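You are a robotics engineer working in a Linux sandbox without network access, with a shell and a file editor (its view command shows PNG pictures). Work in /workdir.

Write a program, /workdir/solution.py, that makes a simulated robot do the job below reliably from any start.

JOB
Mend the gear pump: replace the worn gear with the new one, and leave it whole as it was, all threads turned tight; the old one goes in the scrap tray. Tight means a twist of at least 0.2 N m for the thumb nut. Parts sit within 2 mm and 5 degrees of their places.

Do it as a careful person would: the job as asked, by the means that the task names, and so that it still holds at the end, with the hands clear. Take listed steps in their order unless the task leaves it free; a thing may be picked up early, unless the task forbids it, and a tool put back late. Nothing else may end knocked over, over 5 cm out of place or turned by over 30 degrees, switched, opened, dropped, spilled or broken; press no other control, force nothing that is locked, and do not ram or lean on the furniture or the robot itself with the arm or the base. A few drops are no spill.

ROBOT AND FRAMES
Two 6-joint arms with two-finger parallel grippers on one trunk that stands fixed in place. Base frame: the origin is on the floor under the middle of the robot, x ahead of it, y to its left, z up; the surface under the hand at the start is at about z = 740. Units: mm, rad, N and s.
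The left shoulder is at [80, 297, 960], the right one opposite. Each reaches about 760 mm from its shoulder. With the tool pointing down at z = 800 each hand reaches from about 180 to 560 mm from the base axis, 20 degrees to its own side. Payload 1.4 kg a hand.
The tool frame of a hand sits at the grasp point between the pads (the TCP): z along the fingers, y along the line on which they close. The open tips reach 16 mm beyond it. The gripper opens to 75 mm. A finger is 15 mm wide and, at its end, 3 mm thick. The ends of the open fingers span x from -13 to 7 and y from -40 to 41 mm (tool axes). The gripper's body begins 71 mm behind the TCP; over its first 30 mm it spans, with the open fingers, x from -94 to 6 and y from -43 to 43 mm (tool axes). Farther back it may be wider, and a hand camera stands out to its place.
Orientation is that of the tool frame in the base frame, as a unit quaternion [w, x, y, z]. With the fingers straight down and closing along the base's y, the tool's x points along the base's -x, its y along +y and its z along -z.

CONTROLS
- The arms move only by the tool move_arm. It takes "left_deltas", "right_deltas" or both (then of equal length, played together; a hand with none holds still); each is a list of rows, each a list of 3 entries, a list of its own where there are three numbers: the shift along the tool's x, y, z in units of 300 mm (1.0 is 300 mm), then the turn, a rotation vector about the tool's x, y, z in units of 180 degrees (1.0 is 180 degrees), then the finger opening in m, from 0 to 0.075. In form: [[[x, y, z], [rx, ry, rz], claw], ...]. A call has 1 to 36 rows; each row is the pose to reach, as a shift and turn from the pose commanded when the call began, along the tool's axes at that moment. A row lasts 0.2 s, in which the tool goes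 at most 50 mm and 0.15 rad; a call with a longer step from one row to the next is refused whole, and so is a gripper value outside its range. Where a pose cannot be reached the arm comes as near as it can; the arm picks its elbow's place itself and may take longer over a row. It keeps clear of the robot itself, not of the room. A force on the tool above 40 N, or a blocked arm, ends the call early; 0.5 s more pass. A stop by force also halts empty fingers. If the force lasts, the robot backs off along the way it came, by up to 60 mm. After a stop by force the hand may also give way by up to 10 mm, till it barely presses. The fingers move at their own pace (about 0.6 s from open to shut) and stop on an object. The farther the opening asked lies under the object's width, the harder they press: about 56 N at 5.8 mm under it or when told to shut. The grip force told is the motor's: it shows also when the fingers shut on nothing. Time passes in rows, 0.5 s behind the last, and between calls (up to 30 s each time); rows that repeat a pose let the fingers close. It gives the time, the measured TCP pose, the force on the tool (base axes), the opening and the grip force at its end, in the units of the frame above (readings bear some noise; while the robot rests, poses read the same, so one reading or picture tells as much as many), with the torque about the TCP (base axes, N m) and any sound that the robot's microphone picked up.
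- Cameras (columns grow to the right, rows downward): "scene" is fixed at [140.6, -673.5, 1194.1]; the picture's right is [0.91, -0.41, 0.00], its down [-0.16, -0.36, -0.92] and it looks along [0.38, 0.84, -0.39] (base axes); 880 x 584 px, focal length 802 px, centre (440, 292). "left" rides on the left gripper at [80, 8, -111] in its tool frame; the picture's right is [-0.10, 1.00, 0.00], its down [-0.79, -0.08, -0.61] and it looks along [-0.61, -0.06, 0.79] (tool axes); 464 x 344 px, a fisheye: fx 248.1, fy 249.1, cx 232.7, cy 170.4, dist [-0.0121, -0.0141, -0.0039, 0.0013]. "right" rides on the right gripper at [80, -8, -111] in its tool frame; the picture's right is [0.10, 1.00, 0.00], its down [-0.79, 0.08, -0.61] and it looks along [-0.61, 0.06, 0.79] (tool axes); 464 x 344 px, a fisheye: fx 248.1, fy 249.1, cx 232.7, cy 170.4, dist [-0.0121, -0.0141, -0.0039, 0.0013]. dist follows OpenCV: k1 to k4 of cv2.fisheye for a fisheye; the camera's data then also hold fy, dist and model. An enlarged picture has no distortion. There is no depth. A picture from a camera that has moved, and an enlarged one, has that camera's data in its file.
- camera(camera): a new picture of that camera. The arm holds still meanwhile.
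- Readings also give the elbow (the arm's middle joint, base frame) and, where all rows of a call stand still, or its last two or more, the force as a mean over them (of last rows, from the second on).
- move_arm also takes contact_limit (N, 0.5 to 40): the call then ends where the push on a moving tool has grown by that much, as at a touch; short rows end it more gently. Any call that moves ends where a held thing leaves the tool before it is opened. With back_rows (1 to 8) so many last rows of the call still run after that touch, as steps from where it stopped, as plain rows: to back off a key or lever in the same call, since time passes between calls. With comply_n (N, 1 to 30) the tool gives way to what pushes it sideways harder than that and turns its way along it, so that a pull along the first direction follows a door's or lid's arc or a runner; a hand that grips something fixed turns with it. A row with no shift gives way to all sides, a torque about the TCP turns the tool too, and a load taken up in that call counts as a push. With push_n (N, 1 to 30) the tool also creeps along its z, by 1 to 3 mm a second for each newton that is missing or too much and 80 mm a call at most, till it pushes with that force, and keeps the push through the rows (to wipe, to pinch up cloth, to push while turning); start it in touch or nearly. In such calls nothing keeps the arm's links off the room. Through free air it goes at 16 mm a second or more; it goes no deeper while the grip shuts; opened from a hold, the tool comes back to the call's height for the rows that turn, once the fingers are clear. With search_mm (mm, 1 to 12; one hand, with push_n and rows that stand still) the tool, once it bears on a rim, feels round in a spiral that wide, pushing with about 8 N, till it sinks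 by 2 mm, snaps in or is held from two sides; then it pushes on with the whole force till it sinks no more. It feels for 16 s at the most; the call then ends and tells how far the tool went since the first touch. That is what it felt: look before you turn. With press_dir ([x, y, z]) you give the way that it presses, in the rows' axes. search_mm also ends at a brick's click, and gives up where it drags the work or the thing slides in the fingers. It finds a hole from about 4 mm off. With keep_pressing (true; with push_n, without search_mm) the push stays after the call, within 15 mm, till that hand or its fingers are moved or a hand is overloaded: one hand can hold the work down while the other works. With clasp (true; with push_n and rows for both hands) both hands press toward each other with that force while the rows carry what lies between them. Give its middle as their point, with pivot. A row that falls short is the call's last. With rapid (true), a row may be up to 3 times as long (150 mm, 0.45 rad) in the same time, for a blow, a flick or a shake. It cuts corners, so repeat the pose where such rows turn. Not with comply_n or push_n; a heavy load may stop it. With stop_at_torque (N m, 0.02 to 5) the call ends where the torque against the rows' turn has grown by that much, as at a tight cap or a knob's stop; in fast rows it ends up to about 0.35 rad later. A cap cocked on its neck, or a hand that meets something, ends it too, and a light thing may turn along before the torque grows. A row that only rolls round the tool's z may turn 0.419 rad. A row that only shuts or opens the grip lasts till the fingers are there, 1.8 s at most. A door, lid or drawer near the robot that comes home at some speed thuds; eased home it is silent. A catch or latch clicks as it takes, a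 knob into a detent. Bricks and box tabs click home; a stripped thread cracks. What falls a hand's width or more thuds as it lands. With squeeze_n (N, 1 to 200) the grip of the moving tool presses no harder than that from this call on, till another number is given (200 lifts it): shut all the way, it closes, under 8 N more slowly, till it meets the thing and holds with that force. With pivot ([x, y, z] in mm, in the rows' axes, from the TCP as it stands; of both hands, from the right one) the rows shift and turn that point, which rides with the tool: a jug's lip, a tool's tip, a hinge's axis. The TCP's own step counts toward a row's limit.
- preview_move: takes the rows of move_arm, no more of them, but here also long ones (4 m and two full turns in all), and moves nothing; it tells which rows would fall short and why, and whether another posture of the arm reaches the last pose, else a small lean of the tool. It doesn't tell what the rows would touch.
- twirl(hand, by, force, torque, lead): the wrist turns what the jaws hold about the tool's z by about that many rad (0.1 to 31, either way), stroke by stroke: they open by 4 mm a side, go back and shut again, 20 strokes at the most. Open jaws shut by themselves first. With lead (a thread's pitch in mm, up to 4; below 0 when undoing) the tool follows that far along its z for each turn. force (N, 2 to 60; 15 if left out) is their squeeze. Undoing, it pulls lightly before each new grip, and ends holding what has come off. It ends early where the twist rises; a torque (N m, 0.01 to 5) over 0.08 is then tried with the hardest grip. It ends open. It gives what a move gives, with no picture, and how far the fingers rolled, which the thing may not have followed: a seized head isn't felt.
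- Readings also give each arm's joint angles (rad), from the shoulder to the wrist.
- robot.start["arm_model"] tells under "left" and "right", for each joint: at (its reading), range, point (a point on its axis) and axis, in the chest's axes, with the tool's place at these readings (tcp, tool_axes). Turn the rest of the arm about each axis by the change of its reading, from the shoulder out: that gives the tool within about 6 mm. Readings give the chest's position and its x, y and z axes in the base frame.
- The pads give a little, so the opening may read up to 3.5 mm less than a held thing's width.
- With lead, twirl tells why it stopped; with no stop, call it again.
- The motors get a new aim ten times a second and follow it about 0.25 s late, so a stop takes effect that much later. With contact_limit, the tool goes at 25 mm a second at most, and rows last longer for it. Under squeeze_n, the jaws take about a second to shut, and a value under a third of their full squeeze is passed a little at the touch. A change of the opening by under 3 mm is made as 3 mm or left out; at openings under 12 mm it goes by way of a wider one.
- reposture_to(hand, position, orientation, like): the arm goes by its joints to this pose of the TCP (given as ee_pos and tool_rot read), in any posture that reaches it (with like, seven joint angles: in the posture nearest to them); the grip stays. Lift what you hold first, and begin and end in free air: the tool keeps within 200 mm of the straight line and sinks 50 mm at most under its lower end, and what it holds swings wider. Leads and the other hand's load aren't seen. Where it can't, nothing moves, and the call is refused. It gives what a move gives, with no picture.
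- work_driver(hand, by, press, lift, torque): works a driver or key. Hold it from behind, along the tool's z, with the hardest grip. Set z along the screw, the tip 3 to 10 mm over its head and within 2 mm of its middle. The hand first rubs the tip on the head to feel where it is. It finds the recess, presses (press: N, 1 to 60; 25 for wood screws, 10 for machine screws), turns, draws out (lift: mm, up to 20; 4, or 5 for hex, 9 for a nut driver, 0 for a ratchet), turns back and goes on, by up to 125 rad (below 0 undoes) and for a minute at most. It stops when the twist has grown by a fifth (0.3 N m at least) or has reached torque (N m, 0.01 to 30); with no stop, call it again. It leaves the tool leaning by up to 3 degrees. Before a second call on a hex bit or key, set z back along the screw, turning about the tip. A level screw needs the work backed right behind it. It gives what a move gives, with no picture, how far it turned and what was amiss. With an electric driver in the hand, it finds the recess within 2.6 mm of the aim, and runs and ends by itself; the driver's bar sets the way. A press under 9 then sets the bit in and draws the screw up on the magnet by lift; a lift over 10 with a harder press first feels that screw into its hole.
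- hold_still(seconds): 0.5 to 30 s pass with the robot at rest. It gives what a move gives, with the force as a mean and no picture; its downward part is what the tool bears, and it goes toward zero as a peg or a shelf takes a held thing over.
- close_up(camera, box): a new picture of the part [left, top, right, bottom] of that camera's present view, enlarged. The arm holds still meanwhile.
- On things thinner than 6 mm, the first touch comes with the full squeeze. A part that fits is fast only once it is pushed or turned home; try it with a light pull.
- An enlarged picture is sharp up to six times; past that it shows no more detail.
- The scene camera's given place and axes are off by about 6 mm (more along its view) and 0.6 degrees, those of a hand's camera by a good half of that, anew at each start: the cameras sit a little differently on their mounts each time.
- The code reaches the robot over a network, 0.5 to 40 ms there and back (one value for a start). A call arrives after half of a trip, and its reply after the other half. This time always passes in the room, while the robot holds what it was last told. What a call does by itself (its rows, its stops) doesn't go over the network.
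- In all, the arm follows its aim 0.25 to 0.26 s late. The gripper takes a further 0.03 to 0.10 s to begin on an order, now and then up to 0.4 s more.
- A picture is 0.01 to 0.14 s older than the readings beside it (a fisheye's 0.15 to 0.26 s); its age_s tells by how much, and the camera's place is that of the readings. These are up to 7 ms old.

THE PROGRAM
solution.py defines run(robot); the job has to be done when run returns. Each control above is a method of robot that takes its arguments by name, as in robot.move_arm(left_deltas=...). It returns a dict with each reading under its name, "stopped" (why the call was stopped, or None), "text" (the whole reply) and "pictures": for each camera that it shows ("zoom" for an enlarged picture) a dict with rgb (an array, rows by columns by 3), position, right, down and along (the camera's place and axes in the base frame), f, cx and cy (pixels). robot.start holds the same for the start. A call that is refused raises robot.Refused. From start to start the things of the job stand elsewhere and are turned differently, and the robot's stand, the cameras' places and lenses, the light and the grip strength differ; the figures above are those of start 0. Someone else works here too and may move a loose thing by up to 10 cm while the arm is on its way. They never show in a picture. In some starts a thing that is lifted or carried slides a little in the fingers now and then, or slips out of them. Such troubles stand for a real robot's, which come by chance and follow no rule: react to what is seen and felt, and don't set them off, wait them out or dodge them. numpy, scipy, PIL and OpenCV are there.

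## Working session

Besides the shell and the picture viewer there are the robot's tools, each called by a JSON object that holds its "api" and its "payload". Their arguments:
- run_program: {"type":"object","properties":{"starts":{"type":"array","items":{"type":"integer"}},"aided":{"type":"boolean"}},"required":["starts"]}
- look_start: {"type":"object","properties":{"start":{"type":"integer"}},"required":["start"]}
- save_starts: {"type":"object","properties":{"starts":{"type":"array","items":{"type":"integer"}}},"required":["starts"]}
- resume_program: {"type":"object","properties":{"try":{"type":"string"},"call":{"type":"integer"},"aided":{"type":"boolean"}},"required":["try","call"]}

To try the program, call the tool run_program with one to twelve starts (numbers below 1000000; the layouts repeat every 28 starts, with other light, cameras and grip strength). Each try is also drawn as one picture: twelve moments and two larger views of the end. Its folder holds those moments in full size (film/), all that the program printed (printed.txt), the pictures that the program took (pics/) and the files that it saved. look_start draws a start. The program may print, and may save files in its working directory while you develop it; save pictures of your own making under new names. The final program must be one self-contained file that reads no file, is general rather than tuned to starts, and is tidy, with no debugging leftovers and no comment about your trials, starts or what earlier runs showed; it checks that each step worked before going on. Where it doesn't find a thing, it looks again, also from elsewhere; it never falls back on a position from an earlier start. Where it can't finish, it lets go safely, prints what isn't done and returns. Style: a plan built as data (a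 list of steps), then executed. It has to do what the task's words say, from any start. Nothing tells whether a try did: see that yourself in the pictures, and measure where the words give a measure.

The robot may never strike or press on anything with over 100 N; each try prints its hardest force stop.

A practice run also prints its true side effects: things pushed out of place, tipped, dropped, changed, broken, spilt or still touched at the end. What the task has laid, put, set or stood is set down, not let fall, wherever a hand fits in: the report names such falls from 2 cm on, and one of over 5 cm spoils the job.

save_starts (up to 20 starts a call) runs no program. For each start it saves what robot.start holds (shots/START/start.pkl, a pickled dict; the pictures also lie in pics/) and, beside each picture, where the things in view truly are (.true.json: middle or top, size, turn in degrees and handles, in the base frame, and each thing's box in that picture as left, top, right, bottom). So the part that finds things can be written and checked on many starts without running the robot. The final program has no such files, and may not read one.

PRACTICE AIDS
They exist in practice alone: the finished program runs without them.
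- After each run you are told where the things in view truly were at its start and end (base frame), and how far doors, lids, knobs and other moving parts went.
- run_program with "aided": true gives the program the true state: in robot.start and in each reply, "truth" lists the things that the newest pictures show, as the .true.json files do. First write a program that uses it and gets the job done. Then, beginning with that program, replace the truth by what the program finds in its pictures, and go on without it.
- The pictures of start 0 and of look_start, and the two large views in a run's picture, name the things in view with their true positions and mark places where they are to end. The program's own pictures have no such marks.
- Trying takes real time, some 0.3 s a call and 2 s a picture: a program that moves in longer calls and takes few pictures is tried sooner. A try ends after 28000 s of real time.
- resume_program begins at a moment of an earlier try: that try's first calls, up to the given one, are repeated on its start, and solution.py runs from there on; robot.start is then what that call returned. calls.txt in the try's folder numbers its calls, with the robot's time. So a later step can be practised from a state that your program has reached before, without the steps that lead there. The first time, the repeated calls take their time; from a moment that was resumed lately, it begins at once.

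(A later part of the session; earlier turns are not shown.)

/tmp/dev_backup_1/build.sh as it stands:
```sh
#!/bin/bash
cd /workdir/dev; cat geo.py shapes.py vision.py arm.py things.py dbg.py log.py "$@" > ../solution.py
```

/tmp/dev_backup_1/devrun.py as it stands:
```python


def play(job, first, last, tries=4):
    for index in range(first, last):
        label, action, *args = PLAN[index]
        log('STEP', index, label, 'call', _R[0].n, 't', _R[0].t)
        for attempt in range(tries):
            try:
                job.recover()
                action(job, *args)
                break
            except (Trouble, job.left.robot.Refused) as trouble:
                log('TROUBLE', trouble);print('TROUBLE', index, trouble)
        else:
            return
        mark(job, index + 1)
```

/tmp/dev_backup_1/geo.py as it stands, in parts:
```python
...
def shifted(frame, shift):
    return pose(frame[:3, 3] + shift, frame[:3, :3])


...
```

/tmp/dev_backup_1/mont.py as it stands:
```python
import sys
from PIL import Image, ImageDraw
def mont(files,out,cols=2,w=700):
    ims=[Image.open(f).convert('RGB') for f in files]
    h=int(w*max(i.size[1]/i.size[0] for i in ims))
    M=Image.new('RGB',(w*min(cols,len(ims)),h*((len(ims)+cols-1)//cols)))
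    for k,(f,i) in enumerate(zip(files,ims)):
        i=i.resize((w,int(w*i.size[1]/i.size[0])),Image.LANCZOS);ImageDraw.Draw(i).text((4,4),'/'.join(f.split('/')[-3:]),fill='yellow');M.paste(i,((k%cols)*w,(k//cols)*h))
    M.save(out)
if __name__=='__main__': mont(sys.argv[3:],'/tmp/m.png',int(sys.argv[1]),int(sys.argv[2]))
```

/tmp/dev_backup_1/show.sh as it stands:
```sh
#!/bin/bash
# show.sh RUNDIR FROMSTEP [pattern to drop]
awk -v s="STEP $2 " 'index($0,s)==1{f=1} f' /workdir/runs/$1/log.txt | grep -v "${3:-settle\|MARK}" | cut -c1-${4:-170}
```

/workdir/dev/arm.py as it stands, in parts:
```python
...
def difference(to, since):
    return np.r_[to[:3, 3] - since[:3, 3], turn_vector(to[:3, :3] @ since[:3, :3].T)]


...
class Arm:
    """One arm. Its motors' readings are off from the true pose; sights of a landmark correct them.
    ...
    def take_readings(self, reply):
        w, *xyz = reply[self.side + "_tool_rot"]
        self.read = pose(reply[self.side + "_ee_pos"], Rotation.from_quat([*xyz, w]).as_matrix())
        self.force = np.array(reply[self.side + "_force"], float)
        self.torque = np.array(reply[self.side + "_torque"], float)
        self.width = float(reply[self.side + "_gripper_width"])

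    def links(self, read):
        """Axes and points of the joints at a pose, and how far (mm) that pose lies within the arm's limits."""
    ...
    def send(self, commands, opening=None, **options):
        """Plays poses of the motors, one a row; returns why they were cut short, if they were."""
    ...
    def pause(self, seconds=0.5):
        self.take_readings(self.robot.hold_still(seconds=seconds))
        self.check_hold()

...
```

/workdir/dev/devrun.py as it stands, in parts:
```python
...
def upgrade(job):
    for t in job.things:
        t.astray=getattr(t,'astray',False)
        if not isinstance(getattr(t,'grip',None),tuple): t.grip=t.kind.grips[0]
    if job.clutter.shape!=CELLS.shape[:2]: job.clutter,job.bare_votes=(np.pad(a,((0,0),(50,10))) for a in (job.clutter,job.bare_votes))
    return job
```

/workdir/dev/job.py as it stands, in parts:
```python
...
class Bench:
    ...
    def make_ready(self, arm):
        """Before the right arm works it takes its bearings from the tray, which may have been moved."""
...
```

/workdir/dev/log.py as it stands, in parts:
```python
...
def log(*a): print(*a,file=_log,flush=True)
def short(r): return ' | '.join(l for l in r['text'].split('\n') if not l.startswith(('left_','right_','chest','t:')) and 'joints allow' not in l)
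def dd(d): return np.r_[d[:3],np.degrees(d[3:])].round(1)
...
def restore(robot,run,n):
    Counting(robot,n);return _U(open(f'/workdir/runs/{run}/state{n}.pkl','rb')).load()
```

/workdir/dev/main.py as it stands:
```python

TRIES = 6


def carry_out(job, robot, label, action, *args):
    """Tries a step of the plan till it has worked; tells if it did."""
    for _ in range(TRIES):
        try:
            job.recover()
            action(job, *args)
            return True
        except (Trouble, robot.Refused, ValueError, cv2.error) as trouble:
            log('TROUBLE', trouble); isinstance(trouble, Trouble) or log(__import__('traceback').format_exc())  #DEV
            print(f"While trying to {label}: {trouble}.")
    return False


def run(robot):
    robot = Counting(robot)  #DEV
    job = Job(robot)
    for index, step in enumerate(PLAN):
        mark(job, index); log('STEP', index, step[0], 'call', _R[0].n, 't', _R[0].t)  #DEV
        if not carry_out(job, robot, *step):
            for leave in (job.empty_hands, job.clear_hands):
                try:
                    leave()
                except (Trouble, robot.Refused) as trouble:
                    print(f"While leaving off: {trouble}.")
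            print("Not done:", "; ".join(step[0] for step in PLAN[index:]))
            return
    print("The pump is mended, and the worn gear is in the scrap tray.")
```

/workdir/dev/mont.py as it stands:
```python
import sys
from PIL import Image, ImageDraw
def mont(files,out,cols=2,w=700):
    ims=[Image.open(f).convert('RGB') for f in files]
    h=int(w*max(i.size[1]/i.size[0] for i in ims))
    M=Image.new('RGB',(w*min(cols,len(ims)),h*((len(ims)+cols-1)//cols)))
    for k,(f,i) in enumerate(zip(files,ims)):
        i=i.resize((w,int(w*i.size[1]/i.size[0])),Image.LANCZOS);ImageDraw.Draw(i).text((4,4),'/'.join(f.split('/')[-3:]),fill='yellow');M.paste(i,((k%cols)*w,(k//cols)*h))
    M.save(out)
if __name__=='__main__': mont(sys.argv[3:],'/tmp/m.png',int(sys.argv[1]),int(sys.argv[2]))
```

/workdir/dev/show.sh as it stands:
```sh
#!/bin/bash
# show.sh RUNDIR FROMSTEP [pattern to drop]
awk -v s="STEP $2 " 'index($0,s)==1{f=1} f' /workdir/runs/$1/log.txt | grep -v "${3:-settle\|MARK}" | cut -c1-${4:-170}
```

```bash
cd /workdir/dev; ./show.sh 030_start107 11 "MARK\|settle" 150 | head -50; ls ../runs/030_start100/o ../runs/030_start107/o | grep "fallen0.jpg"
```

```text
STEP 11 take out the worn gear call 505 t 998.9
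  relay worn gear by left to [300. 176. 740.] 0 cost 0.68 [-15.01  10.  ] (46, 12, 11, False, 20) goal pitch 10.0
  sight 0.53 994 corr [ 0.7  2.7  0.8 -0.1  0.3  0.4]
  sight 0.54 963 corr [ 0.   0.4 -0.  -0.   0.1  0. ]
  closed on worn gear w 11.2 F [-2.1  0.7 -0.7] [-0.01  0.02  0.01]
  lifted [ 0.2 -0.3  9.3  0.   0.2 -0.2] [-0.4  0.5 -3.9]
   SLIP worn gear at [405.23 169.16 814.65] since 9.0 from [439.84 166.24 751.  ] call 523
TROUBLE the worn gear slipped out of the fingers
  sight 0.65 830 corr [-0.  -1.4 -0.5  0.  -0.3 -0.2]
  sight 0.71 799 corr [-0.7  0.1  1.2  0.  -0.2  0.1]
  sight 0.59 862 corr [ 2.5  2.2 -1.8  0.6 -0.4  0.2]
  sight 0.66 927 corr [ 2.  -3.   0.1 -0.9 -0.6  0.1]
  fallen worn gear 0.32 985 at [419.14 183.79 784.39] tilt 96
  look worn gear True 0.55 280/309 at [442.85 192.59 785.37] tilt 96 yaw 13
  relay worn gear by left to [300. 176. 740.] 38 cost 3.57 [ 0.86 45.  ] (21, 41, 10, False, 20) goal pitch -13.0
  sight 0.56 590 corr [-4.6  4.5 -1.2  0.7  1.   0.2]
  look worn gear False 0.21 269/285 at [441.   184.11 789.73] tilt 99 yaw 2
  sight 0.55 530 corr [ 0.2  0.8 -0.  -0.  -0.  -0. ]
  look worn gear False 0.17 211/280 at [447.11 188.57 784.61] tilt 94 yaw 17
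   STOP left stops so far: 1, the hardest at 40 N | stopped in row 1 (left hand): the force on the tool passed its limit at 40 N (the readings are fro
TROUBLE the left arm stopped in row 1 (left hand): the force on the tool passed its limit at 40 N (the readings are from after the stop); the commande
  sight 0.57 814 corr [ 1.2 -2.  -1.  -0.1 -0.3 -0.1]
  sight 0.62 798 corr [-0.7 -0.1  1.2 -0.   0.1  0.2]
  sight 0.52 859 corr [ 2.1  1.7 -1.5  0.5 -0.3  0.2]
  sight 0.52 923 corr [ 1.7 -2.5 -0.1 -0.8 -0.5  0.1]
  fallen worn gear 0.29 1093 at [418.26 210.03 792.31] tilt 94
  look worn gear False 0.31 293/310 at [439.1  218.31 792.59] tilt 95 yaw 2
  look worn gear False 0.47 310/310 at [640.03 177.76 756.52] tilt 83 yaw -93
  look worn gear False 0.46 283/309 at [ 220.85 -185.11  760.32] tilt 92 yaw 11
  look worn gear False 0.48 283/282 at [218.02 -26.82 761.03] tilt 92 yaw -6
  look worn gear False 0.35 268/311 at [617.9  304.69 757.2 ] tilt 85 yaw -72
  look worn gear False 0.45 311/311 at [217.76 -85.09 758.8 ] tilt 85 yaw 18
  look worn gear False 0.47 283/310 at [274.23 144.31 765.44] tilt 95 yaw 177
  look worn gear True 0.50 297/312 at [720.25 -16.73 741.9 ] tilt 31 yaw 28
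STEP 12 put the worn gear in the scrap tray call 596 t 1131.7
  look scrap tray True 0.66 330/330 at [ 530.89 -195.49  737.48] tilt 4 yaw 93
  sight 0.74 330 corr [ 5.8 -0.7 -1.6 -0.2 -2.   0.9]
  sight 0.52 356 corr [ 1.3 -1.6 -1.2 -0.9 -0.6 -1.7]
  sight 0.65 356 corr [ 0.   2.1  3.7  0.4 -0.4  1.3]
  direct worn gear cost inf [0. 0.]
TROUBLE neither arm can bring the worn gear to its place
  direct worn gear cost inf [0. 0.]
TROUBLE neither arm can bring the worn gear to its place
  direct worn gear cost inf [0. 0.]
TROUBLE neither arm can bring the worn gear to its place
  direct worn gear cost inf [0. 0.]
TROUBLE neither arm can bring the worn gear to its place
  direct worn gear cost inf [0. 0.]
TROUBLE neither arm can bring the worn gear to its place
  direct worn gear cost inf [0. 0.]
0113_fallen0.jpg
0277_fallen0.jpg
0409_fallen0.jpg
0478_fallen0.jpg
0547_fallen0.jpg
0585_fallen0.jpg
0626_fallen0.jpg
0664_fallen0.jpg
0704_fallen0.jpg
0144_fallen0.jpg
0220_fallen0.jpg
0318_fallen0.jpg
0415_fallen0.jpg
0542_fallen0.jpg
0578_fallen0.jpg
```

```bash
cd /workdir/runs; python /workdir/dev/mont.py 4 440 030_start100/o/0547_fallen?.jpg 030_start107/o/0542_fallen?.jpg
```

```text
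(no output)
```

View /tmp/m.png

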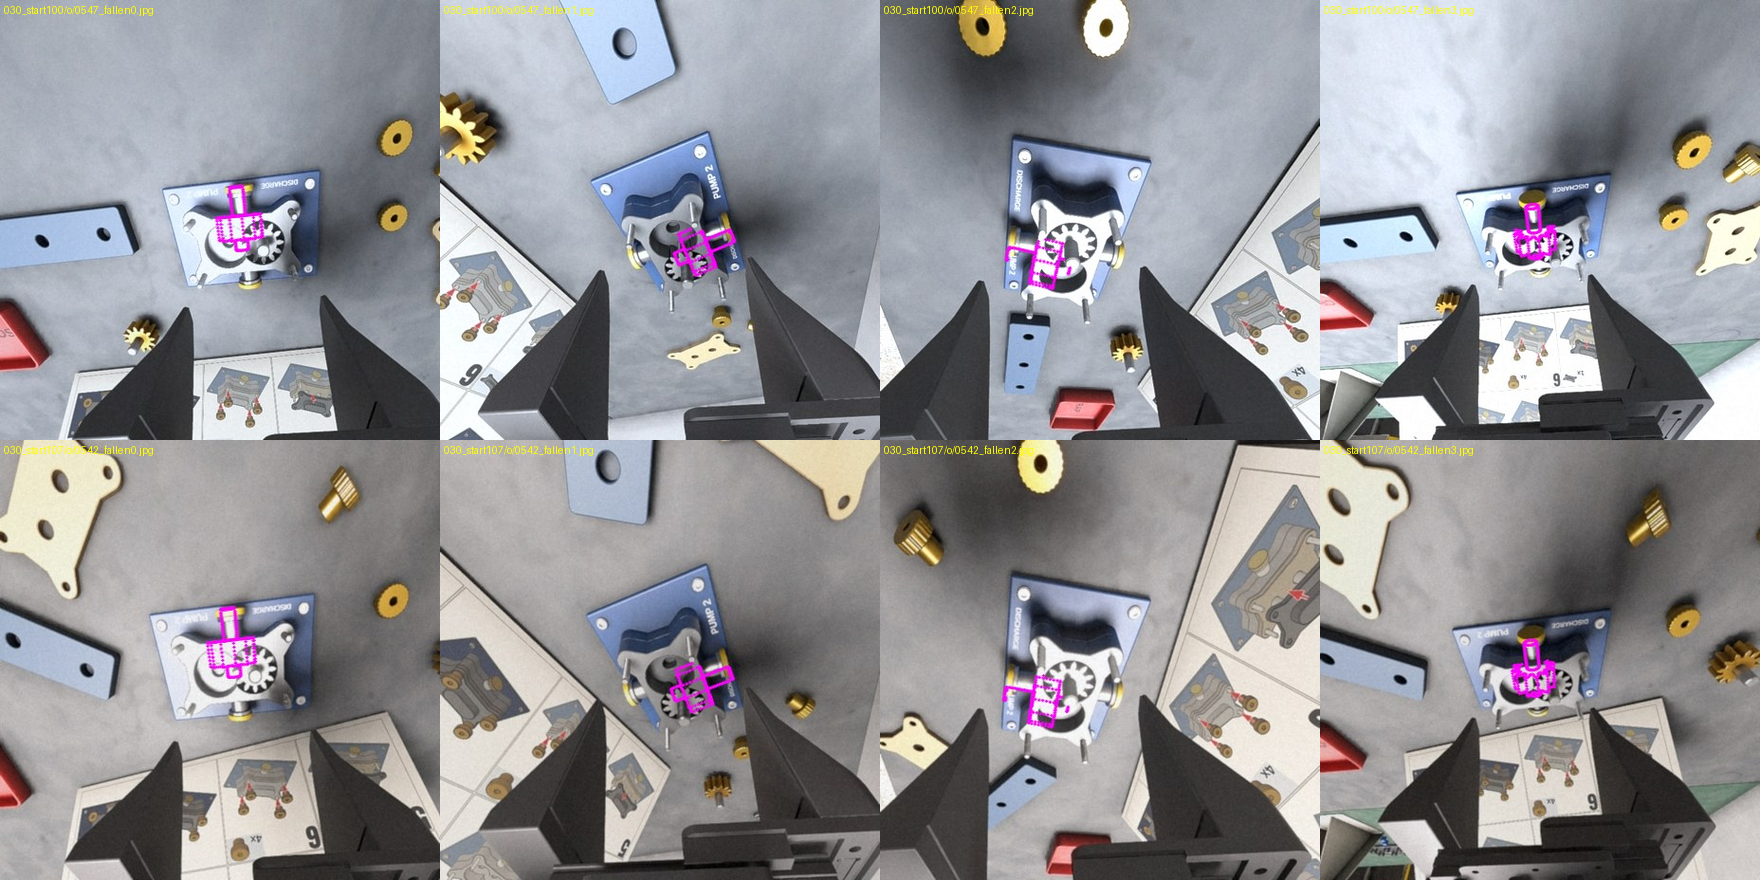

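```bash
cd /workdir/dev; ./show.sh 030_start105 3 "MARK\|stroke\|closed on thumb" 260 | awk '/STEP 4/{f=1} 1' | grep -n "" | sed -n '1,200p' | grep -v "settle [01] True" | cut -c1-330 | head -70
```

```text
1:STEP 3 stand the new gear up within reach call 41 t 55.2
2:  direct new gear cost inf [0. 0.]
3:  relay new gear by right to [ 368. -124.  740.] 0 cost 0.73 [15.01 15.  ] (46, 12, 11, False, 20) goal pitch 15.0
4:  look scrap tray True 0.76 330/330 at [578.72 -94.08 741.54] tilt 1 yaw 109
5:  sight 0.83 330 corr [ 2.2 -0.3 -3.  -0.5 -0.7  0.5]
6:   STOP right right hand out of reach, approached as far as the arm can: row 4 (row 4: joint 4 at its end (1 is at the shoulder); short by 16.0 mm and 0.105 rad)
7:  sight 0.82 355 corr [-1.2 -0.6  1.1 -0.3  0.1 -0.4]
8:  sight 0.76 356 corr [-0.6  1.3  0.5  0.3  0.1 -0.5]
9:  look new gear True 0.70 290/291 at [ 522.43 -256.98  739.44] tilt 1 yaw 10
10:    settle 4 True [-0.4  1.4 -3.4  0.1  0.3 -0.4] trim [-23.5  19.6 -45.   -1.2  -1.8 -11.5]
11:  look new gear True 0.71 281/280 at [ 521.68 -254.91  739.81] tilt 2 yaw 11
13:    settle 2 True [ 0.6  0.2  0.8  0.1 -0.2  0.1] trim [-22.9  20.5 -52.2  -1.   -1.  -11.7]
14:  closed on new gear w 11.3 F [-1.   0.1  0.6] [-0.04 -0.03  0.03]
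15:  lifted [-1.1  0.8 10.8 -0.   0.7  0.3] [-0.2  0.2 -2.3]
17:  held new gear 0.72 202 moved [ 0.6  0.5  1.  -1.2  1.9 -0.3] tilt 2.3 w 11.3
18:    settle 4 True [ 0.6 -1.   0.3  0.   0.1  0.3] trim [  7.5  49.5 -57.2  -1.1  -1.3 -11.8]
19:  down [-1.1  1.1 -1.5 -0.2  0.1 -0. ] [-0.8  0.1  0.7]
20:  look new gear True 0.71 283/283 at [ 368.34 -124.36  738.71] tilt 1 yaw 26
21:  direct new gear cost 1.12 [-59.99  20.  ]
22:STEP 4 take off thumb nut 1 call 89 t 109.1
23:sweep [  15.   -137.66   82.34]
24:  sight 0.62 1006 corr [ 2.1  1.3 -0.5  0.6 -0.6  0.4]
37:   SLIP thumb nut at [456.66 134.67 835.01] since 271.1 from [468.61  85.85 804.1 ] call 143
38:TROUBLE the thumb nut slipped out of the fingers
39:  sight 0.60 1083 corr [-1.7  0.2  0.3 -0.2  0.6 -0.4]
40:  sight 0.58 1116 corr [ 0.6 -0.7  0.5  0.4 -0.6 -0.2]
41:  sight 0.66 1153 corr [ 1.9  0.9 -1.3 -0.8  0.2  0.3]
42:  sight 0.60 933 corr [-0.2 -1.7  1.1  0.   0.1 -0.2]
43:  fallen thumb nut 0.38 458 at [526.43 178.64 812.42] tilt 144
44:  look thumb nut False 0.49 124/157 at [514.05 173.53 832.18] tilt 148 yaw 41
45:   STOP left left hand out of reach, approached as far as the arm can: row 1 (row 1: joint 4 at its end (1 is at the shoulder); short by 4.0 mm and 0.0 rad)
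46:   STOP left left hand out of reach, approached as far as the arm can: row 2 (row 2: joint 4 at its end (1 is at the shoulder); short by 10.0 mm and 0.0 rad)
47:  look thumb nut False 0.41 165/165 at [ 319.68 -242.14  749.69] tilt 79 yaw -180
48:  look thumb nut True 0.50 161/163 at [272.71 -43.73 755.15] tilt 100 yaw 0
49:STEP 5 take off thumb nut 2 call 169 t 301.1
50:sweep [  15.  -104.8   55.2]
51:   STOP left left hand out of reach, approached as far as the arm can: row 7 (row 7: joint 4 at its end (1 is at the shoulder); short by 12.0 mm and 0.14 rad)
52:  sight 0.60 1036 corr [ 0.2  1.  -1.2  0.5 -0.3 -0. ]
53:    settle 5 False [ 29.1 -59.4 -31.5  -7.7  -7.8 -40. ] trim [ 15.  -23.1 -16.4  -3.7  -3.5 -19.4]
54:    settle 5 False [ -0.5 -54.5  -9.2  -3.9  -3.9 -20.5] trim [ 26.9 -60.1 -29.6  -7.4  -7.2 -38.8]
55:TROUBLE the fingers missed the thumb nut
56:sweep [ 15.   -99.89  50.11]
57:  sight 0.63 1060 corr [-2.3 -1.5 -0.7  0.3  0.4 -0. ]
58:   STOP left left hand out of reach, approached as far as the arm can: row 1 (row 1: joint 4 at its end (1 is at the shoulder); short by 14.0 mm and 0.052 rad)
59:    settle 3 True [0. 0. 0. 0. 0. 0.] trim [ 19.3 -94.3 -31.1  -9.6  -9.7 -50.3]
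60:   STOP left left hand out of reach, approached as far as the arm can: row 1 (row 1: joint 4 at its end (1 is at the shoulder); short by 9.0 mm and 0.035 rad)
62:TROUBLE the fingers missed the thumb nut
63:sweep [ 15.   -99.87  50.13]
64:   STOP left left hand out of reach, approached as far as the arm can: row 2 (row 2: joint 4 at its end (1 is at the shoulder); short by 5.0 mm and 0.0 rad)
65:   STOP left left hand out of reach, approached as far as the arm can: row 1 (row 1: joint 4 at its end (1 is at the shoulder); short by 22.0 mm and 0.035 rad)
66:  sight 0.59 1051 corr [ 5.8  1.4  1.8 -0.  -0.6  0.7]
67:   STOP left left hand out of reach, approached as far as the arm can: row 2 (row 2: joint 4 at its end (1 is at the shoulder); short by 21.0 mm and 0.07 rad)
69:   STOP left left hand out of reach, approached as far as the arm can: row 4 (row 4: the arm can't take that pose from this posture; short by 8.0 mm and 0.017 rad)
71:   STOP left left hand out of reach, approached as far as the arm can: row 1 (row 1: the arm can't take that pose from this posture; short by 11.0 mm and 0.017 rad)
72:TROUBLE the fingers missed the thumb nut
73:sweep [  15.   -109.59   60.41]
74:   STOP left left hand out of reach, approached as far as the arm can: row 2 (row 2: joint 4 at its end (1 is at the shoulder); short by 11.0 mm and 0.0 rad)
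75:   STOP left left hand out of reach, approached as far as the arm can: row 1 (row 1: the arm can't take that pose from this posture; short by 11.0 mm and 0.017 rad)
76:  sight 0.55 960 corr [-3.5  3.8 -2.3  0.4  0.6  0.1]
77:   STOP left left hand out of reach, approached as far as the arm can: row 2 (row 2: the arm can't take that pose from this posture; short by 17.0 mm and 0.07 rad)
79:   STOP left left hand out of reach, approached as far as the arm can: row 3 (row 3: joint 4 at its end (1 is at the shoulder); short by 7.0 mm and 0.017 rad)
81:TROUBLE the fingers missed the thumb nut
82:sweep [  15.   -104.49   55.51]
83:   STOP left left hand out of reach, approached as far as the arm can: row 1 (row 1: joint 4 at its end (1 is at the shoulder); short by 11.0 mm and 0.0 rad)
84:   STOP left left hand out of reach, approached as far as the arm can: row 1 (row 1: joint 4 at its end (1 is at the shoulder); short by 11.0 mm and 0.0 rad)
85:  sight 0.57 1033 corr [ 4.9 -1.8  3.8 -0.1 -1.  -0.1]
86:   STOP left left hand out of reach, approached as far as the arm can: row 2 (row 2: joint 4 at its end (1 is at the shoulder); short by 14.0 mm and 0.087 rad)
88:   STOP left left hand out of reach, approached as far as the arm can: row 1 (row 1: joint 4 at its end (1 is at the shoulder); short by 14.0 mm and 0.035 rad)
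90:   STOP left left hand out of reach, approached as far as the arm can: row 1 (row 1: joint 4 at its end (1 is at the shoulder); short by 6.0 mm and 0.017 rad)
91:TROUBLE the fingers missed the thumb nut
```

```bash
cd /workdir/runs; grep -h "STOP" 030_start105/log.txt | head -4; echo; cat 0[23]*/log.txt | grep STOP | sed -E 's/[0-9]+(\.[0-9]+)?/N/g; s/left|right/S/g' | cut -c1-330 | sort | uniq -c | sort -rn | head -24
```

```text
   STOP right right hand out of reach, approached as far as the arm can: row 4 (row 4: joint 4 at its end (1 is at the shoulder); short by 16.0 mm and 0.105 rad)
   STOP left left hand out of reach, approached as far as the arm can: row 1 (row 1: joint 4 at its end (1 is at the shoulder); short by 4.0 mm and 0.0 rad)
   STOP left left hand out of reach, approached as far as the arm can: row 2 (row 2: joint 4 at its end (1 is at the shoulder); short by 10.0 mm and 0.0 rad)
   STOP left left hand out of reach, approached as far as the arm can: row 7 (row 7: joint 4 at its end (1 is at the shoulder); short by 12.0 mm and 0.14 rad)

     61    STOP S S hand out of reach, approached as far as the arm can: row N (row N: joint N at its end (N is at the shoulder); short by N mm and N rad)
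     53    STOP S stopped in row N (S hand): the torque grew by the amount asked; the commanded pose is now the measured one
     12    STOP S S hand out of reach, approached as far as the arm can: row N (row N: the arm can't take that pose from this posture; short by N mm and N rad)
     10    STOP S stopped in row N (S hand): the held thing S the tool; the commanded pose is now the measured one
     10    STOP S S hand out of reach, approached as far as the arm can: row N (row N: the arm would meet the robot's body; short by N mm and N rad)
      5    STOP S stops so far: N, the hardest at N N | stopped in row N (S hand): the force on the tool passed its limit at N N (the readings are from after the stop); the commanded pose is now the measured one
      1    STOP S stops so far: N | stopped in row N (S hand): the held thing S the tool; the commanded pose is now the measured one
      1    STOP S heard: thud, thud, thud | stopped in row N (S hand): the held thing S the tool; the commanded pose is now the measured one
      1    STOP S S hand out of reach, approached as far as the arm can: row N (row N: the arm would meet the robot's body; short by N mm and N rad) | stops so far: N | stopped in row N (S hand): the arm was blocked (arm near the robot's body); the commanded pose is now the measured one
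```

```bash
cd /workdir/dev; cat > /tmp/r.py <<'E'
def run(robot):
    job, index = restore(robot, '030_start105', 41); upgrade(job)
    arm=job.right
    orig=Arm.send
    class Done(Exception): pass
    def spy(self, commands, opening=None, **o):
        c0=self.command
        r=orig(self,commands,opening,**o)
        txt=_R[0].last['text']
        if 'approached' in txt:
            log('TEXT',txt)
            for c in [c0]+commands: log('  row slack',round(self.links(c)[2],1),dd(difference(c,self.read)))
            raise Done
        return r
    Arm.send=spy
    try: job.make_ready(arm)
    except Done: pass
    Arm.send=orig
    log('cmd-read',dd(difference(arm.command,arm.read)))
    arm.pause(); log('pause cmd-read',dd(difference(arm.command,arm.read)))
    arm.send([arm.command]); log('zero move cmd-read',dd(difference(arm.command,arm.read)), short(_R[0].last))
    arm.send([shifted(arm.command,[-10,-10,-30])]*2); log('down cmd-read',dd(difference(arm.command,arm.read)), short(_R[0].last))
    for k in range(2):
        target=arm.read; t0=_R[0].t
        x,y,z,w=Rotation.from_matrix(target[:3,:3]).as_quat()
        r=_R[0].reposture_to(hand='right',position=list(target[:3,3]),orientation=[w,x,y,z],like=list(_R[0].last['right_joint angles']))
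        arm.take_readings(r); arm.command=target
        log('reposture',r['text'],_R[0].t-t0,dd(difference(arm.command,arm.read)))
        arm.send([arm.command]*2); log('zero move cmd-read',dd(difference(arm.command,arm.read)), short(_R[0].last))
        for s in ([0,-60,-40],[0,60,0],[-40,0,0],[40,0,0]):
            arm.send([shifted(arm.command,s)]*3); log('move cmd-read',dd(difference(arm.command,arm.read)), short(_R[0].last))
E
./build.sh job.py steps.py main.py devrun.py /tmp/r.py
```

```text
(no output)
```

{"api": "resume_program", "payload": {"try": "030_start105", "call": 41}}

```text
start 105: the program ran to its end; ended at 85 s after 23 calls; force stops 0; side effects: none; picture: runs/031_start105/film.png
truly, at the start (base frame, mm): new gear middle [521.0, -256.0, 768.0], turned 71.0 degrees; beige wear plate middle [488.0, 130.0, 786.0], turned -90.0 degrees; pump cover middle [488.0, 130.0, 801.0], turned -90.0 degrees; thumb nut middle [461.0, 176.0, 810.0], turned -90.0 degrees; thumb nut middle [515.0, 176.0, 810.0], turned -90.0 degrees; thumb nut middle [461.0, 84.0, 810.0], turned -90.0 degrees; thumb nut middle [515.0, 84.0, 810.0], turned -90.0 degrees; scrap top [581.0, -98.0, 744.0], turned 109.0 degrees; gear holder middle [468.0, -90.0, 749.0], turned -90.0 degrees; scrap tray middle [581.0, -98.0, 754.0], turned 109.0 degrees
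truly, at the end (base frame, mm): new gear middle [521.0, -256.0, 768.0], turned 71.0 degrees; beige wear plate middle [488.0, 130.0, 786.0], turned -90.0 degrees; pump cover middle [488.0, 130.0, 801.0], turned -90.0 degrees; thumb nut middle [461.0, 176.0, 810.0], turned -90.0 degrees; thumb nut middle [515.0, 176.0, 810.0], turned -90.0 degrees; thumb nut middle [461.0, 84.0, 810.0], turned -90.0 degrees; thumb nut middle [515.0, 84.0, 810.0], turned -90.0 degrees; scrap top [581.0, -98.0, 744.0], turned 109.0 degrees; gear holder middle [468.0, -90.0, 749.0], turned -90.0 degrees; scrap tray middle [581.0, -98.0, 754.0], turned 109.0 degrees; leaflet middle [766.0, 40.0, 873.0], turned -90.0 degrees
```

```bash
cd /workdir/runs; cat 031_start105/log.txt | grep -v "^left_" | cut -c1-300
```

```text
  look scrap tray True 0.80 330/330 at [578.52 -94.62 741.29] tilt 1 yaw 109
  sight 0.84 330 corr [ 2.1 -0.2 -2.8 -0.4 -0.6  0.4]
   STOP right right hand out of reach, approached as far as the arm can: row 4 (row 4: joint 4 at its end (1 is at the shoulder); short by 16.0 mm and 0.105 rad)
TEXT t: 69.1
right_ee_pos: [476.2, -75.8, 968.1]
right_tool_rot: [0.113, 0.15, 0.982, -0.012]
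right_force: [-3.5, -1.6, -1.3]
right_torque: [0.04, 0.02, 0.04]
right_gripper_width: 75.1
right_finger_force: 0.1
right_joint angles: [0.483, 0.902, 0.0, 0.545, 1.525, 1.724, 0.773]
right_elbow: [261.0, -194.0, 1123.1]
right hand out of reach, approached as far as the arm can: row 4 (row 4: joint 4 at its end (1 is at the shoulder); short by 16.0 mm and 0.105 rad)
right joints allow a turn about the tool's z of: [1.222, 0.0]
chest position: [0.0, -0.1, 960.0]
chest axes: [[1.0, 0.0, 0.0], [0.0, 1.0, 0.0], [0.0, 0.0, 1.0]]
  row slack 8.9 [-12.7 -39.   11.9  -0.1   3.1  17.3]
  row slack 2.6 [ -8.1 -25.9  11.9  -0.1   2.3  11.5]
  row slack -0.4 [ -3.6 -12.7   5.9  -0.2   1.4   5.7]
  row slack -7.9 [ 1.   0.5 -0.1 -0.4  0.6 -0.1]
  row slack -22.0 [ 5.6 13.7 -6.1 -0.7 -0.2 -5.9]
  row slack -21.5 [ 10.2  26.8 -12.1  -1.   -0.9 -11.7]
  row slack -6.9 [ 10.3  26.9 -33.7  -1.   -0.9 -11.7]
  row slack 9.6 [ 10.4  27.  -55.3  -1.   -0.9 -11.7]
  row slack 9.6 [ 10.4  27.  -55.3  -1.   -0.9 -11.7]
cmd-read [ 10.4  27.  -55.3  -1.   -0.9 -11.7]
pause cmd-read [ 10.5  27.  -55.3  -1.   -0.9 -11.7]
zero move cmd-read [ 10.5  26.9 -55.3  -1.   -0.9 -11.7] 
down cmd-read [ 10.7  24.2 -50.6  -0.7  -1.6 -11.9] 
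reposture t: 72.5
right_ee_pos: [465.8, -84.1, 933.3]
right_tool_rot: [0.107, 0.149, 0.983, -0.016]
right_force: [6.4, 3.7, 1.4]
right_torque: [-0.04, 0.08, -0.02]
right_gripper_width: 75.1
right_finger_force: 0.1
right_joint angles: [0.478, 0.766, 0.0, 0.934, 1.286, 1.723, 0.768]
right_elbow: [240.0, -207.0, 1150.1]
chest position: [0.0, -0.1, 960.0]
chest axes: [[1.0, 0.0, 0.0], [0.0, 1.0, 0.0], [0.0, 0.0, 1.0]] 0.7999999999999972 [ 0.1  1.1  0.1 -0.  -0.1  0.1]
zero move cmd-read [ 0.4  0.2  0.2  0.1 -0.1  0. ] 
move cmd-read [ 0.1 -1.3  1.9  0.4 -0.4  0.3] 
move cmd-read [-0.3  0.6 -3.  -0.3  0.1 -0. ] 
move cmd-read [-0.9  0.2  0.5  0.  -0.5  0. ] 
move cmd-read [-0.4 -0.3 -3.5 -0.2  0.3  0.1] 
reposture t: 79.0
right_ee_pos: [466.5, -82.2, 898.1]
right_tool_rot: [0.112, 0.149, 0.982, -0.013]
right_force: [0.1, 0.1, 1.1]
right_torque: [-0.02, 0.02, -0.02]
right_gripper_width: 75.1
right_finger_force: 0.1
right_joint angles: [0.482, 0.75, 0.0, 1.101, 1.124, 1.724, 0.77]
right_elbow: [237.0, -207.1, 1152.9]
chest position: [0.0, -0.1, 960.0]
chest axes: [[1.0, 0.0, 0.0], [0.0, 1.0, 0.0], [0.0, 0.0, 1.0]] 0.7000000000000028 [-0.2 -0.5 -1.2 -0.1  0.3  0. ]
zero move cmd-read [-0.1 -0.6 -1.1 -0.1  0.3  0. ] 
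move cmd-read [ 0.   0.8  1.3  0.4 -0.2  0.3] 
move cmd-read [ 0.5 -0.6 -2.1 -0.3  0.2 -0. ] 
move cmd-read [ 0.8  1.   2.   0.  -0.5  0. ] 
move cmd-read [-0.3 -2.8 -0.8 -0.3  0.5  0.1] 
```

```bash
cd /workdir/dev; ./show.sh 030_start106 6 "MARK\|stroke\|closed on thumb\|settle\|STOP" 150 | head -60; ls ../runs/030_start106/o | tail -8; grep -h "  sight 0" ../runs/02[35]_*/log.txt | awk '{print $2}' | sort -n | awk '{a[NR]=$1} END{print NR, a[1],a[5],a[int(NR*0.01)],a[int(NR*0.05)],a[int(NR/2)]}'; grep -h "sight FAILED" ../runs/0[23]*/log.txt | awk '{print $3,$4}' | sort -n | tr '\n' ';'
```

```text
STEP 6 take off thumb nut 3 call 303 t 547.2
sweep [ 15.   -88.12  61.88]
  sight 0.54 988 corr [ 0.3  0.7 -1.7 -0.1 -0.2  0.1]
   SLIP thumb nut at [547.67 197.4  829.94] since 592.9 from [562.72 183.75 804.23] call 395
TROUBLE the thumb nut slipped out of the fingers
  sight 0.50 930 corr [-1.4  2.3  1.2  0.1  0.6 -0.2]
  sight 0.55 938 corr [-0.7 -0.8  0.6  0.3 -0.1  0.1]
  sight 0.52 892 corr [-3.4  2.6 -4.5  0.   1.2 -0. ]
  sight 0.53 889 corr [ 0.9 -0.7 -0.1 -0.2 -0.3 -0. ]
  fallen thumb nut 0.49 460 at [508.36 183.4  815.25] tilt 4
  relay thumb nut by left to [416. 208. 740.] 0 cost 0.75 [-0. 10.] (19.5, 25, 8, False, 20) goal pitch 13.0
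  sight 0.52 829 corr [ 2.2 -1.7  2.9 -0.1 -0.8 -0. ]
  look thumb nut True 0.69 123/125 at [508.11 185.04 798.04] tilt 4 yaw 1
  sight 0.56 774 corr [0.1 1.2 0.8 0.  0.1 0.1]
  look thumb nut True 0.74 141/142 at [506.4  184.75 799.64] tilt 4 yaw 2
  lifted [-0.8  0.3  1.3 -0.   0.1 -0. ] [-6.9  2.3 -4.5]
TROUBLE the thumb nut did not come up
  sight 0.54 925 corr [ 0.6  1.  -0.1  0.2  0.  -0.1]
  sight 0.58 922 corr [-0.1 -1.2  0.8  0.2 -0.2  0. ]
  sight 0.50 880 corr [ 1.8  1.6 -1.3 -0.4 -0.1  0.1]
  sight 0.55 857 corr [ 1.3 -2.8  0.9 -0.1 -0.3 -0.2]
  fallen thumb nut 0.31 221 at [517.06 184.17 802.91] tilt 142
  look thumb nut False 0.64 17/152 at [505.81 182.31 817.26] tilt 143 yaw -69
  look thumb nut True 0.68 144/143 at [500.14 290.52 765.9 ] tilt 180 yaw 174
STEP 7 take off thumb nut 4 call 463 t 809.7
sweep [  15.   -124.56   95.44]
  sight 0.60 895 corr [-0.9  0.3  0.2  0.5  0.2  0.3]
   SLIP thumb nut at [477.93 167.57 816.86] since 191.1 from [509.29 183.43 804.17] call 520
TROUBLE the thumb nut slipped out of the fingers
  sight 0.51 885 corr [-1.8  2.9  0.3 -0.   0.5  0.1]
  sight 0.60 876 corr [-0.8 -2.  -0.5  0.2 -0.4 -0.4]
  sight 0.52 880 corr [-3.1  1.3 -2.1 -0.2  0.8 -0.2]
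  sight 0.52 880 corr [-0.6 -0.8 -0.2 -0.2  0.  -0.1]
  fallen thumb nut 0.40 514 at [415.45 185.36 750.93] tilt 73
  look thumb nut False 0.00 0/0 at [430.33 176.62 745.79] tilt 73 yaw 5
  look thumb nut True 0.51 153/154 at [708.01 -54.51 755.81] tilt 95 yaw 74
STEP 8 take off the cover call 545 t 995.3
  relay cover by left to [448. 488. 740.] 0 cost 2.11 [-89.73  20.  ] (18.5, 26, 8.5, False, 20) goal pitch 20.0
  sight FAILED 0.41 592
  sight FAILED 0.41 590
TROUBLE the cover was not seen where it had been
  relay cover by left to [448. 488. 740.] 0 cost 2.11 [-89.73  20.  ] (18.5, 26, 8.5, False, 20) goal pitch 20.0
  sight FAILED 0.41 589
  sight FAILED 0.41 587
TROUBLE the cover was not seen where it had been
  relay cover by left to [448. 488. 740.] 0 cost 2.11 [-89.73  20.  ] (18.5, 26, 8.5, False, 20) goal pitch 20.0
  sight FAILED 0.42 587
  sight FAILED 0.42 586
TROUBLE the cover was not seen where it had been
  relay cover by left to [448. 488. 740.] 0 cost 2.11 [-89.73  20.  ] (18.5, 26, 8.5, False, 20) goal pitch 20.0
  sight FAILED 0.41 586
  sight FAILED 0.41 586
TROUBLE the cover was not seen where it had been
  relay cover by left to [448. 488. 740.] 0 cost 2.11 [-89.73  20.  ] (18.5, 26, 8.5, False, 20) goal pitch 20.0
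  sight FAILED 0.41 586
  sight FAILED 0.41 585
TROUBLE the cover was not seen where it had been
  relay cover by left to [448. 488. 740.] 0 cost 2.11 [-89.73  20.  ] (18.5, 26, 8.5, False, 20) goal pitch 20.0
  sight FAILED 0.42 585
  sight FAILED 0.42 585
0554_sight.jpg
0554_sight.pkl
0557_sight.jpg
0557_sight.pkl
0560_sight.jpg
0560_sight.pkl
0563_sight.jpg
0563_sight.pkl
677 0.49 0.51 0.51 0.55 0.62
0.00 0;0.00 0;0.00 0;0.00 0;0.00 0;0.00 0;0.00 0;0.00 0;0.31 762;0.32 759;0.32 838;0.32 839;0.37 585;0.37 795;0.37 795;0.39 589;0.41 585;0.41 586;0.41 586;0.41 586;0.41 587;0.41 589;0.41 590;0.41 592;0.41 801;0.41 807;0.42 585;0.42 585;0.42 586;0.42 587;
```

```bash
cd /workdir/runs/030_start106; ls o | grep jpg | awk -F_ '$1>=530' | head -14 | tr '\n' ' '; python /workdir/dev/mont.py 3 580 o/0554_sight.jpg $(ls o/*fallen*.jpg | tail -4) $(ls o/054*thumbnut.jpg | tail -1)
```

```text
0533_sight.jpg 0538_sight.jpg 0539_fallen0.jpg 0539_fallen1.jpg 0539_fallen2.jpg 0539_fallen3.jpg 0540_thumbnut.jpg 0545_thumbnut.jpg 0548_sight.jpg 0551_sight.jpg 0554_sight.jpg 0557_sight.jpg 0560_sight.jpg 0563_sight.jpg 
```

View /tmp/m.png

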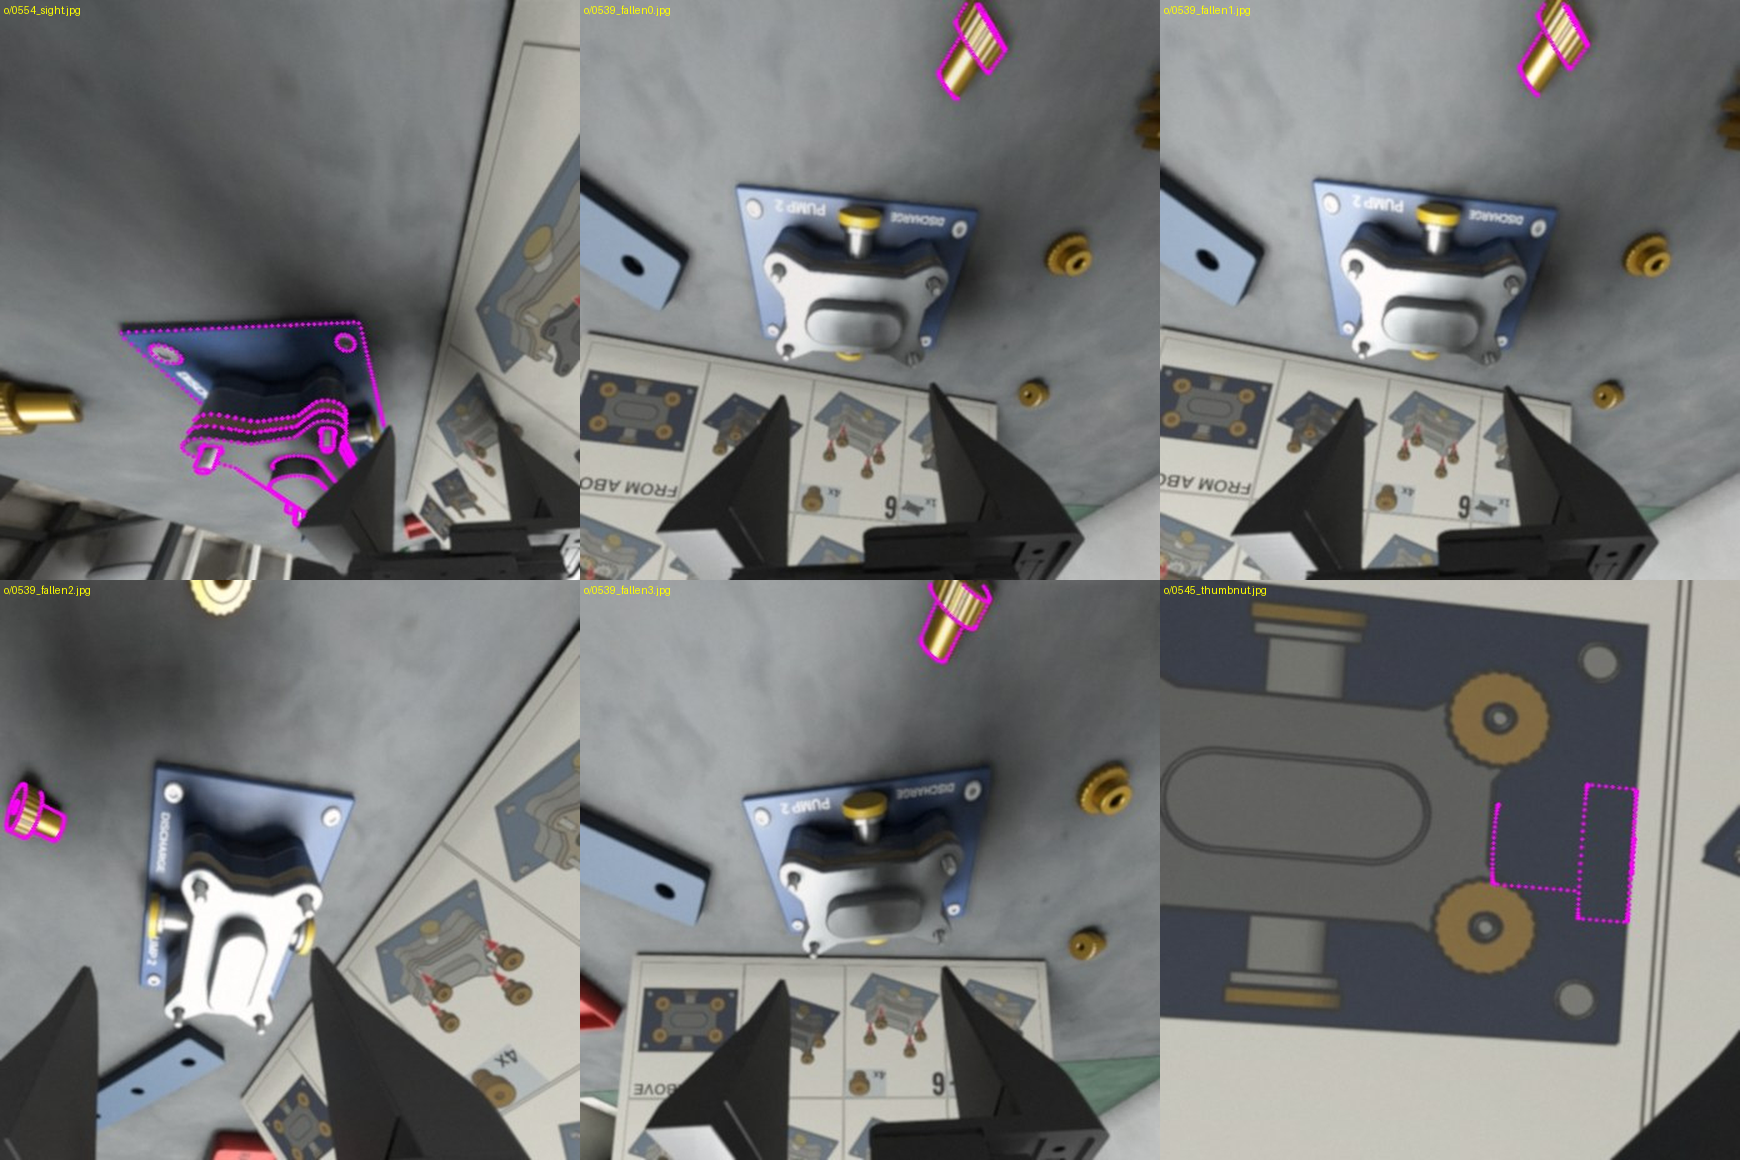

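```bash
cd /workdir/dev; ./show.sh 030_start101 5 "MARK\|stroke\|closed on thumb\|settle\|STOP\|sight 0" 170 | head -50; cd ../runs/030_start101; python /workdir/dev/mont.py 4 440 $(ls o/*fallen*.jpg | tail -4)
```

```text
STEP 5 take off thumb nut 2 call 97 t 217.8
sweep [  15.   -124.52   95.48]
   SLIP thumb nut at [494.92 276.77 834.84] since 378.9 from [519.58 180.93 804.1 ] call 152
TROUBLE the thumb nut slipped out of the fingers
  fallen thumb nut 0.56 568 at [504.59 352.14 744.4 ] tilt 179
  relay thumb nut by left to [388. 436. 740.] 180 cost 0.73 [15.01 10.  ] (7, 15, 5, False, 20) goal pitch 9.0
  look thumb nut True 0.81 128/135 at [499.7 351.5 767. ] tilt 180 yaw -100
  look thumb nut True 0.79 147/147 at [499.31 351.43 767.26] tilt 180 yaw -120
  lifted [-4.4 -0.4  9.8 -0.1  0.8  0.1] [ 0.3 -1.1 -1.3]
  held thumb nut 0.82 84 moved [-0.4 -0.   0.7 -0.1 -0.4 -0.2] tilt 179.4 w 14.3
  down [ 1.  -0.7  2.2 -0.  -0.1 -0.1] [3.9 1.7 1.7]
  look thumb nut True 0.79 129/129 at [388.16 436.28 767.33] tilt 180 yaw 148
STEP 6 take off thumb nut 3 call 200 t 460.0
sweep [  15.  -113.4  106.6]
  held thumb nut 0.77 110 moved [ 1.9  0.1 -2.  -0.2 -1.3 -0.1] tilt 1.2 w 24.6
  down [-0.1  1.9  1.1  0.2  0.   0.2] [-6.3 -2.4  1.6]
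STEP 7 take off thumb nut 4 call 257 t 624.3
sweep [  15.   -113.75  106.25]
   SLIP thumb nut at [466.24 273.96 829.54] since 338.8 from [465.23 273.47 804.1 ] call 307
TROUBLE the thumb nut slipped out of the fingers
  fallen thumb nut 0.53 545 at [464.94 272.05 821.83] tilt 2
  relay thumb nut by left to [376. 328. 740.] 0 cost 0.61 [-0. 10.] (19.5, 25, 8, False, 20) goal pitch 10.0
  look thumb nut True 0.81 133/132 at [463.84 270.76 806.49] tilt 0 yaw -3
  look thumb nut True 0.80 140/140 at [464.16 270.29 805.54] tilt 0 yaw -3
  lifted [-1.   0.1  8.4  0.   0.5  0. ] [-0.7  0.9 -1.4]
   SLIP thumb nut at [422.13 298.74 795.6 ] since 7.9 from [464.16 270.29 805.54] call 345
TROUBLE the thumb nut slipped out of the fingers
  fallen thumb nut 0.33 577 at [446.1  214.8  774.11] tilt 90
  look thumb nut False 0.44 160/160 at [455.79 225.57 777.43] tilt 88 yaw 18
  look thumb nut True 0.77 143/142 at [389.56 368.22 767.11] tilt 180 yaw -93
STEP 8 take off the cover call 370 t 863.3
  relay cover by left to [360.  44. 740.] 0 cost 1.57 [-91.56  10.  ] (18.5, 26, 8.5, False, 20) goal pitch 10.0
  closed on cover w 25.9 F [-1.6  1.2  0.1] [-0.05 -0.24 -0.02]
  lifted [-0.1  0.7  9.   0.1  0.6  0. ] [-0.6 -0.3 -6.2]
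   SLIP cover at [474.   193.62 831.65] since 8.8 from [491.45 223.97 790.  ] call 390
TROUBLE the cover slipped out of the fingers
  sight FAILED 0.32 759
  sight FAILED 0.31 762
  sight FAILED 0.41 807
  sight FAILED 0.41 801
  fallen cover 0.49 1554 at [476.83 198.56 815.77] tilt 8
  relay cover by left to [360.  44. 740.] 0 cost 1.60 [-79.87  15.  ] (18.5, 26, 8.5, False, 20) goal pitch 15.0
  look cover True 0.71 384/383 at [474.81 198.67 807.83] tilt 9 yaw 10
  look cover True 0.68 382/382 at [474.91 198.45 807.62] tilt 9 yaw 10
  closed on cover w 25.9 F [-1.2  0.4  0.3] [-0.01 -0.07 -0.01]
  lifted [ 1.  -0.1  9.3 -0.2  0.2  0.2] [-0.4 -0.1 -6.2]
  held cover 0.68 254 moved [ 0.6 -0.2 -0.1  0.8  0.3 -0.1] tilt 1.2 w 25.9
  down [ 0.7 -2.3  0.4 -0.1 -0.3  0.2] [-3.3  3.4  1.8]
  look cover True 0.70 401/401 at [361.37  42.46 738.96] tilt 1 yaw 56
STEP 9 take off the wear plate call 441 t 961.2
```

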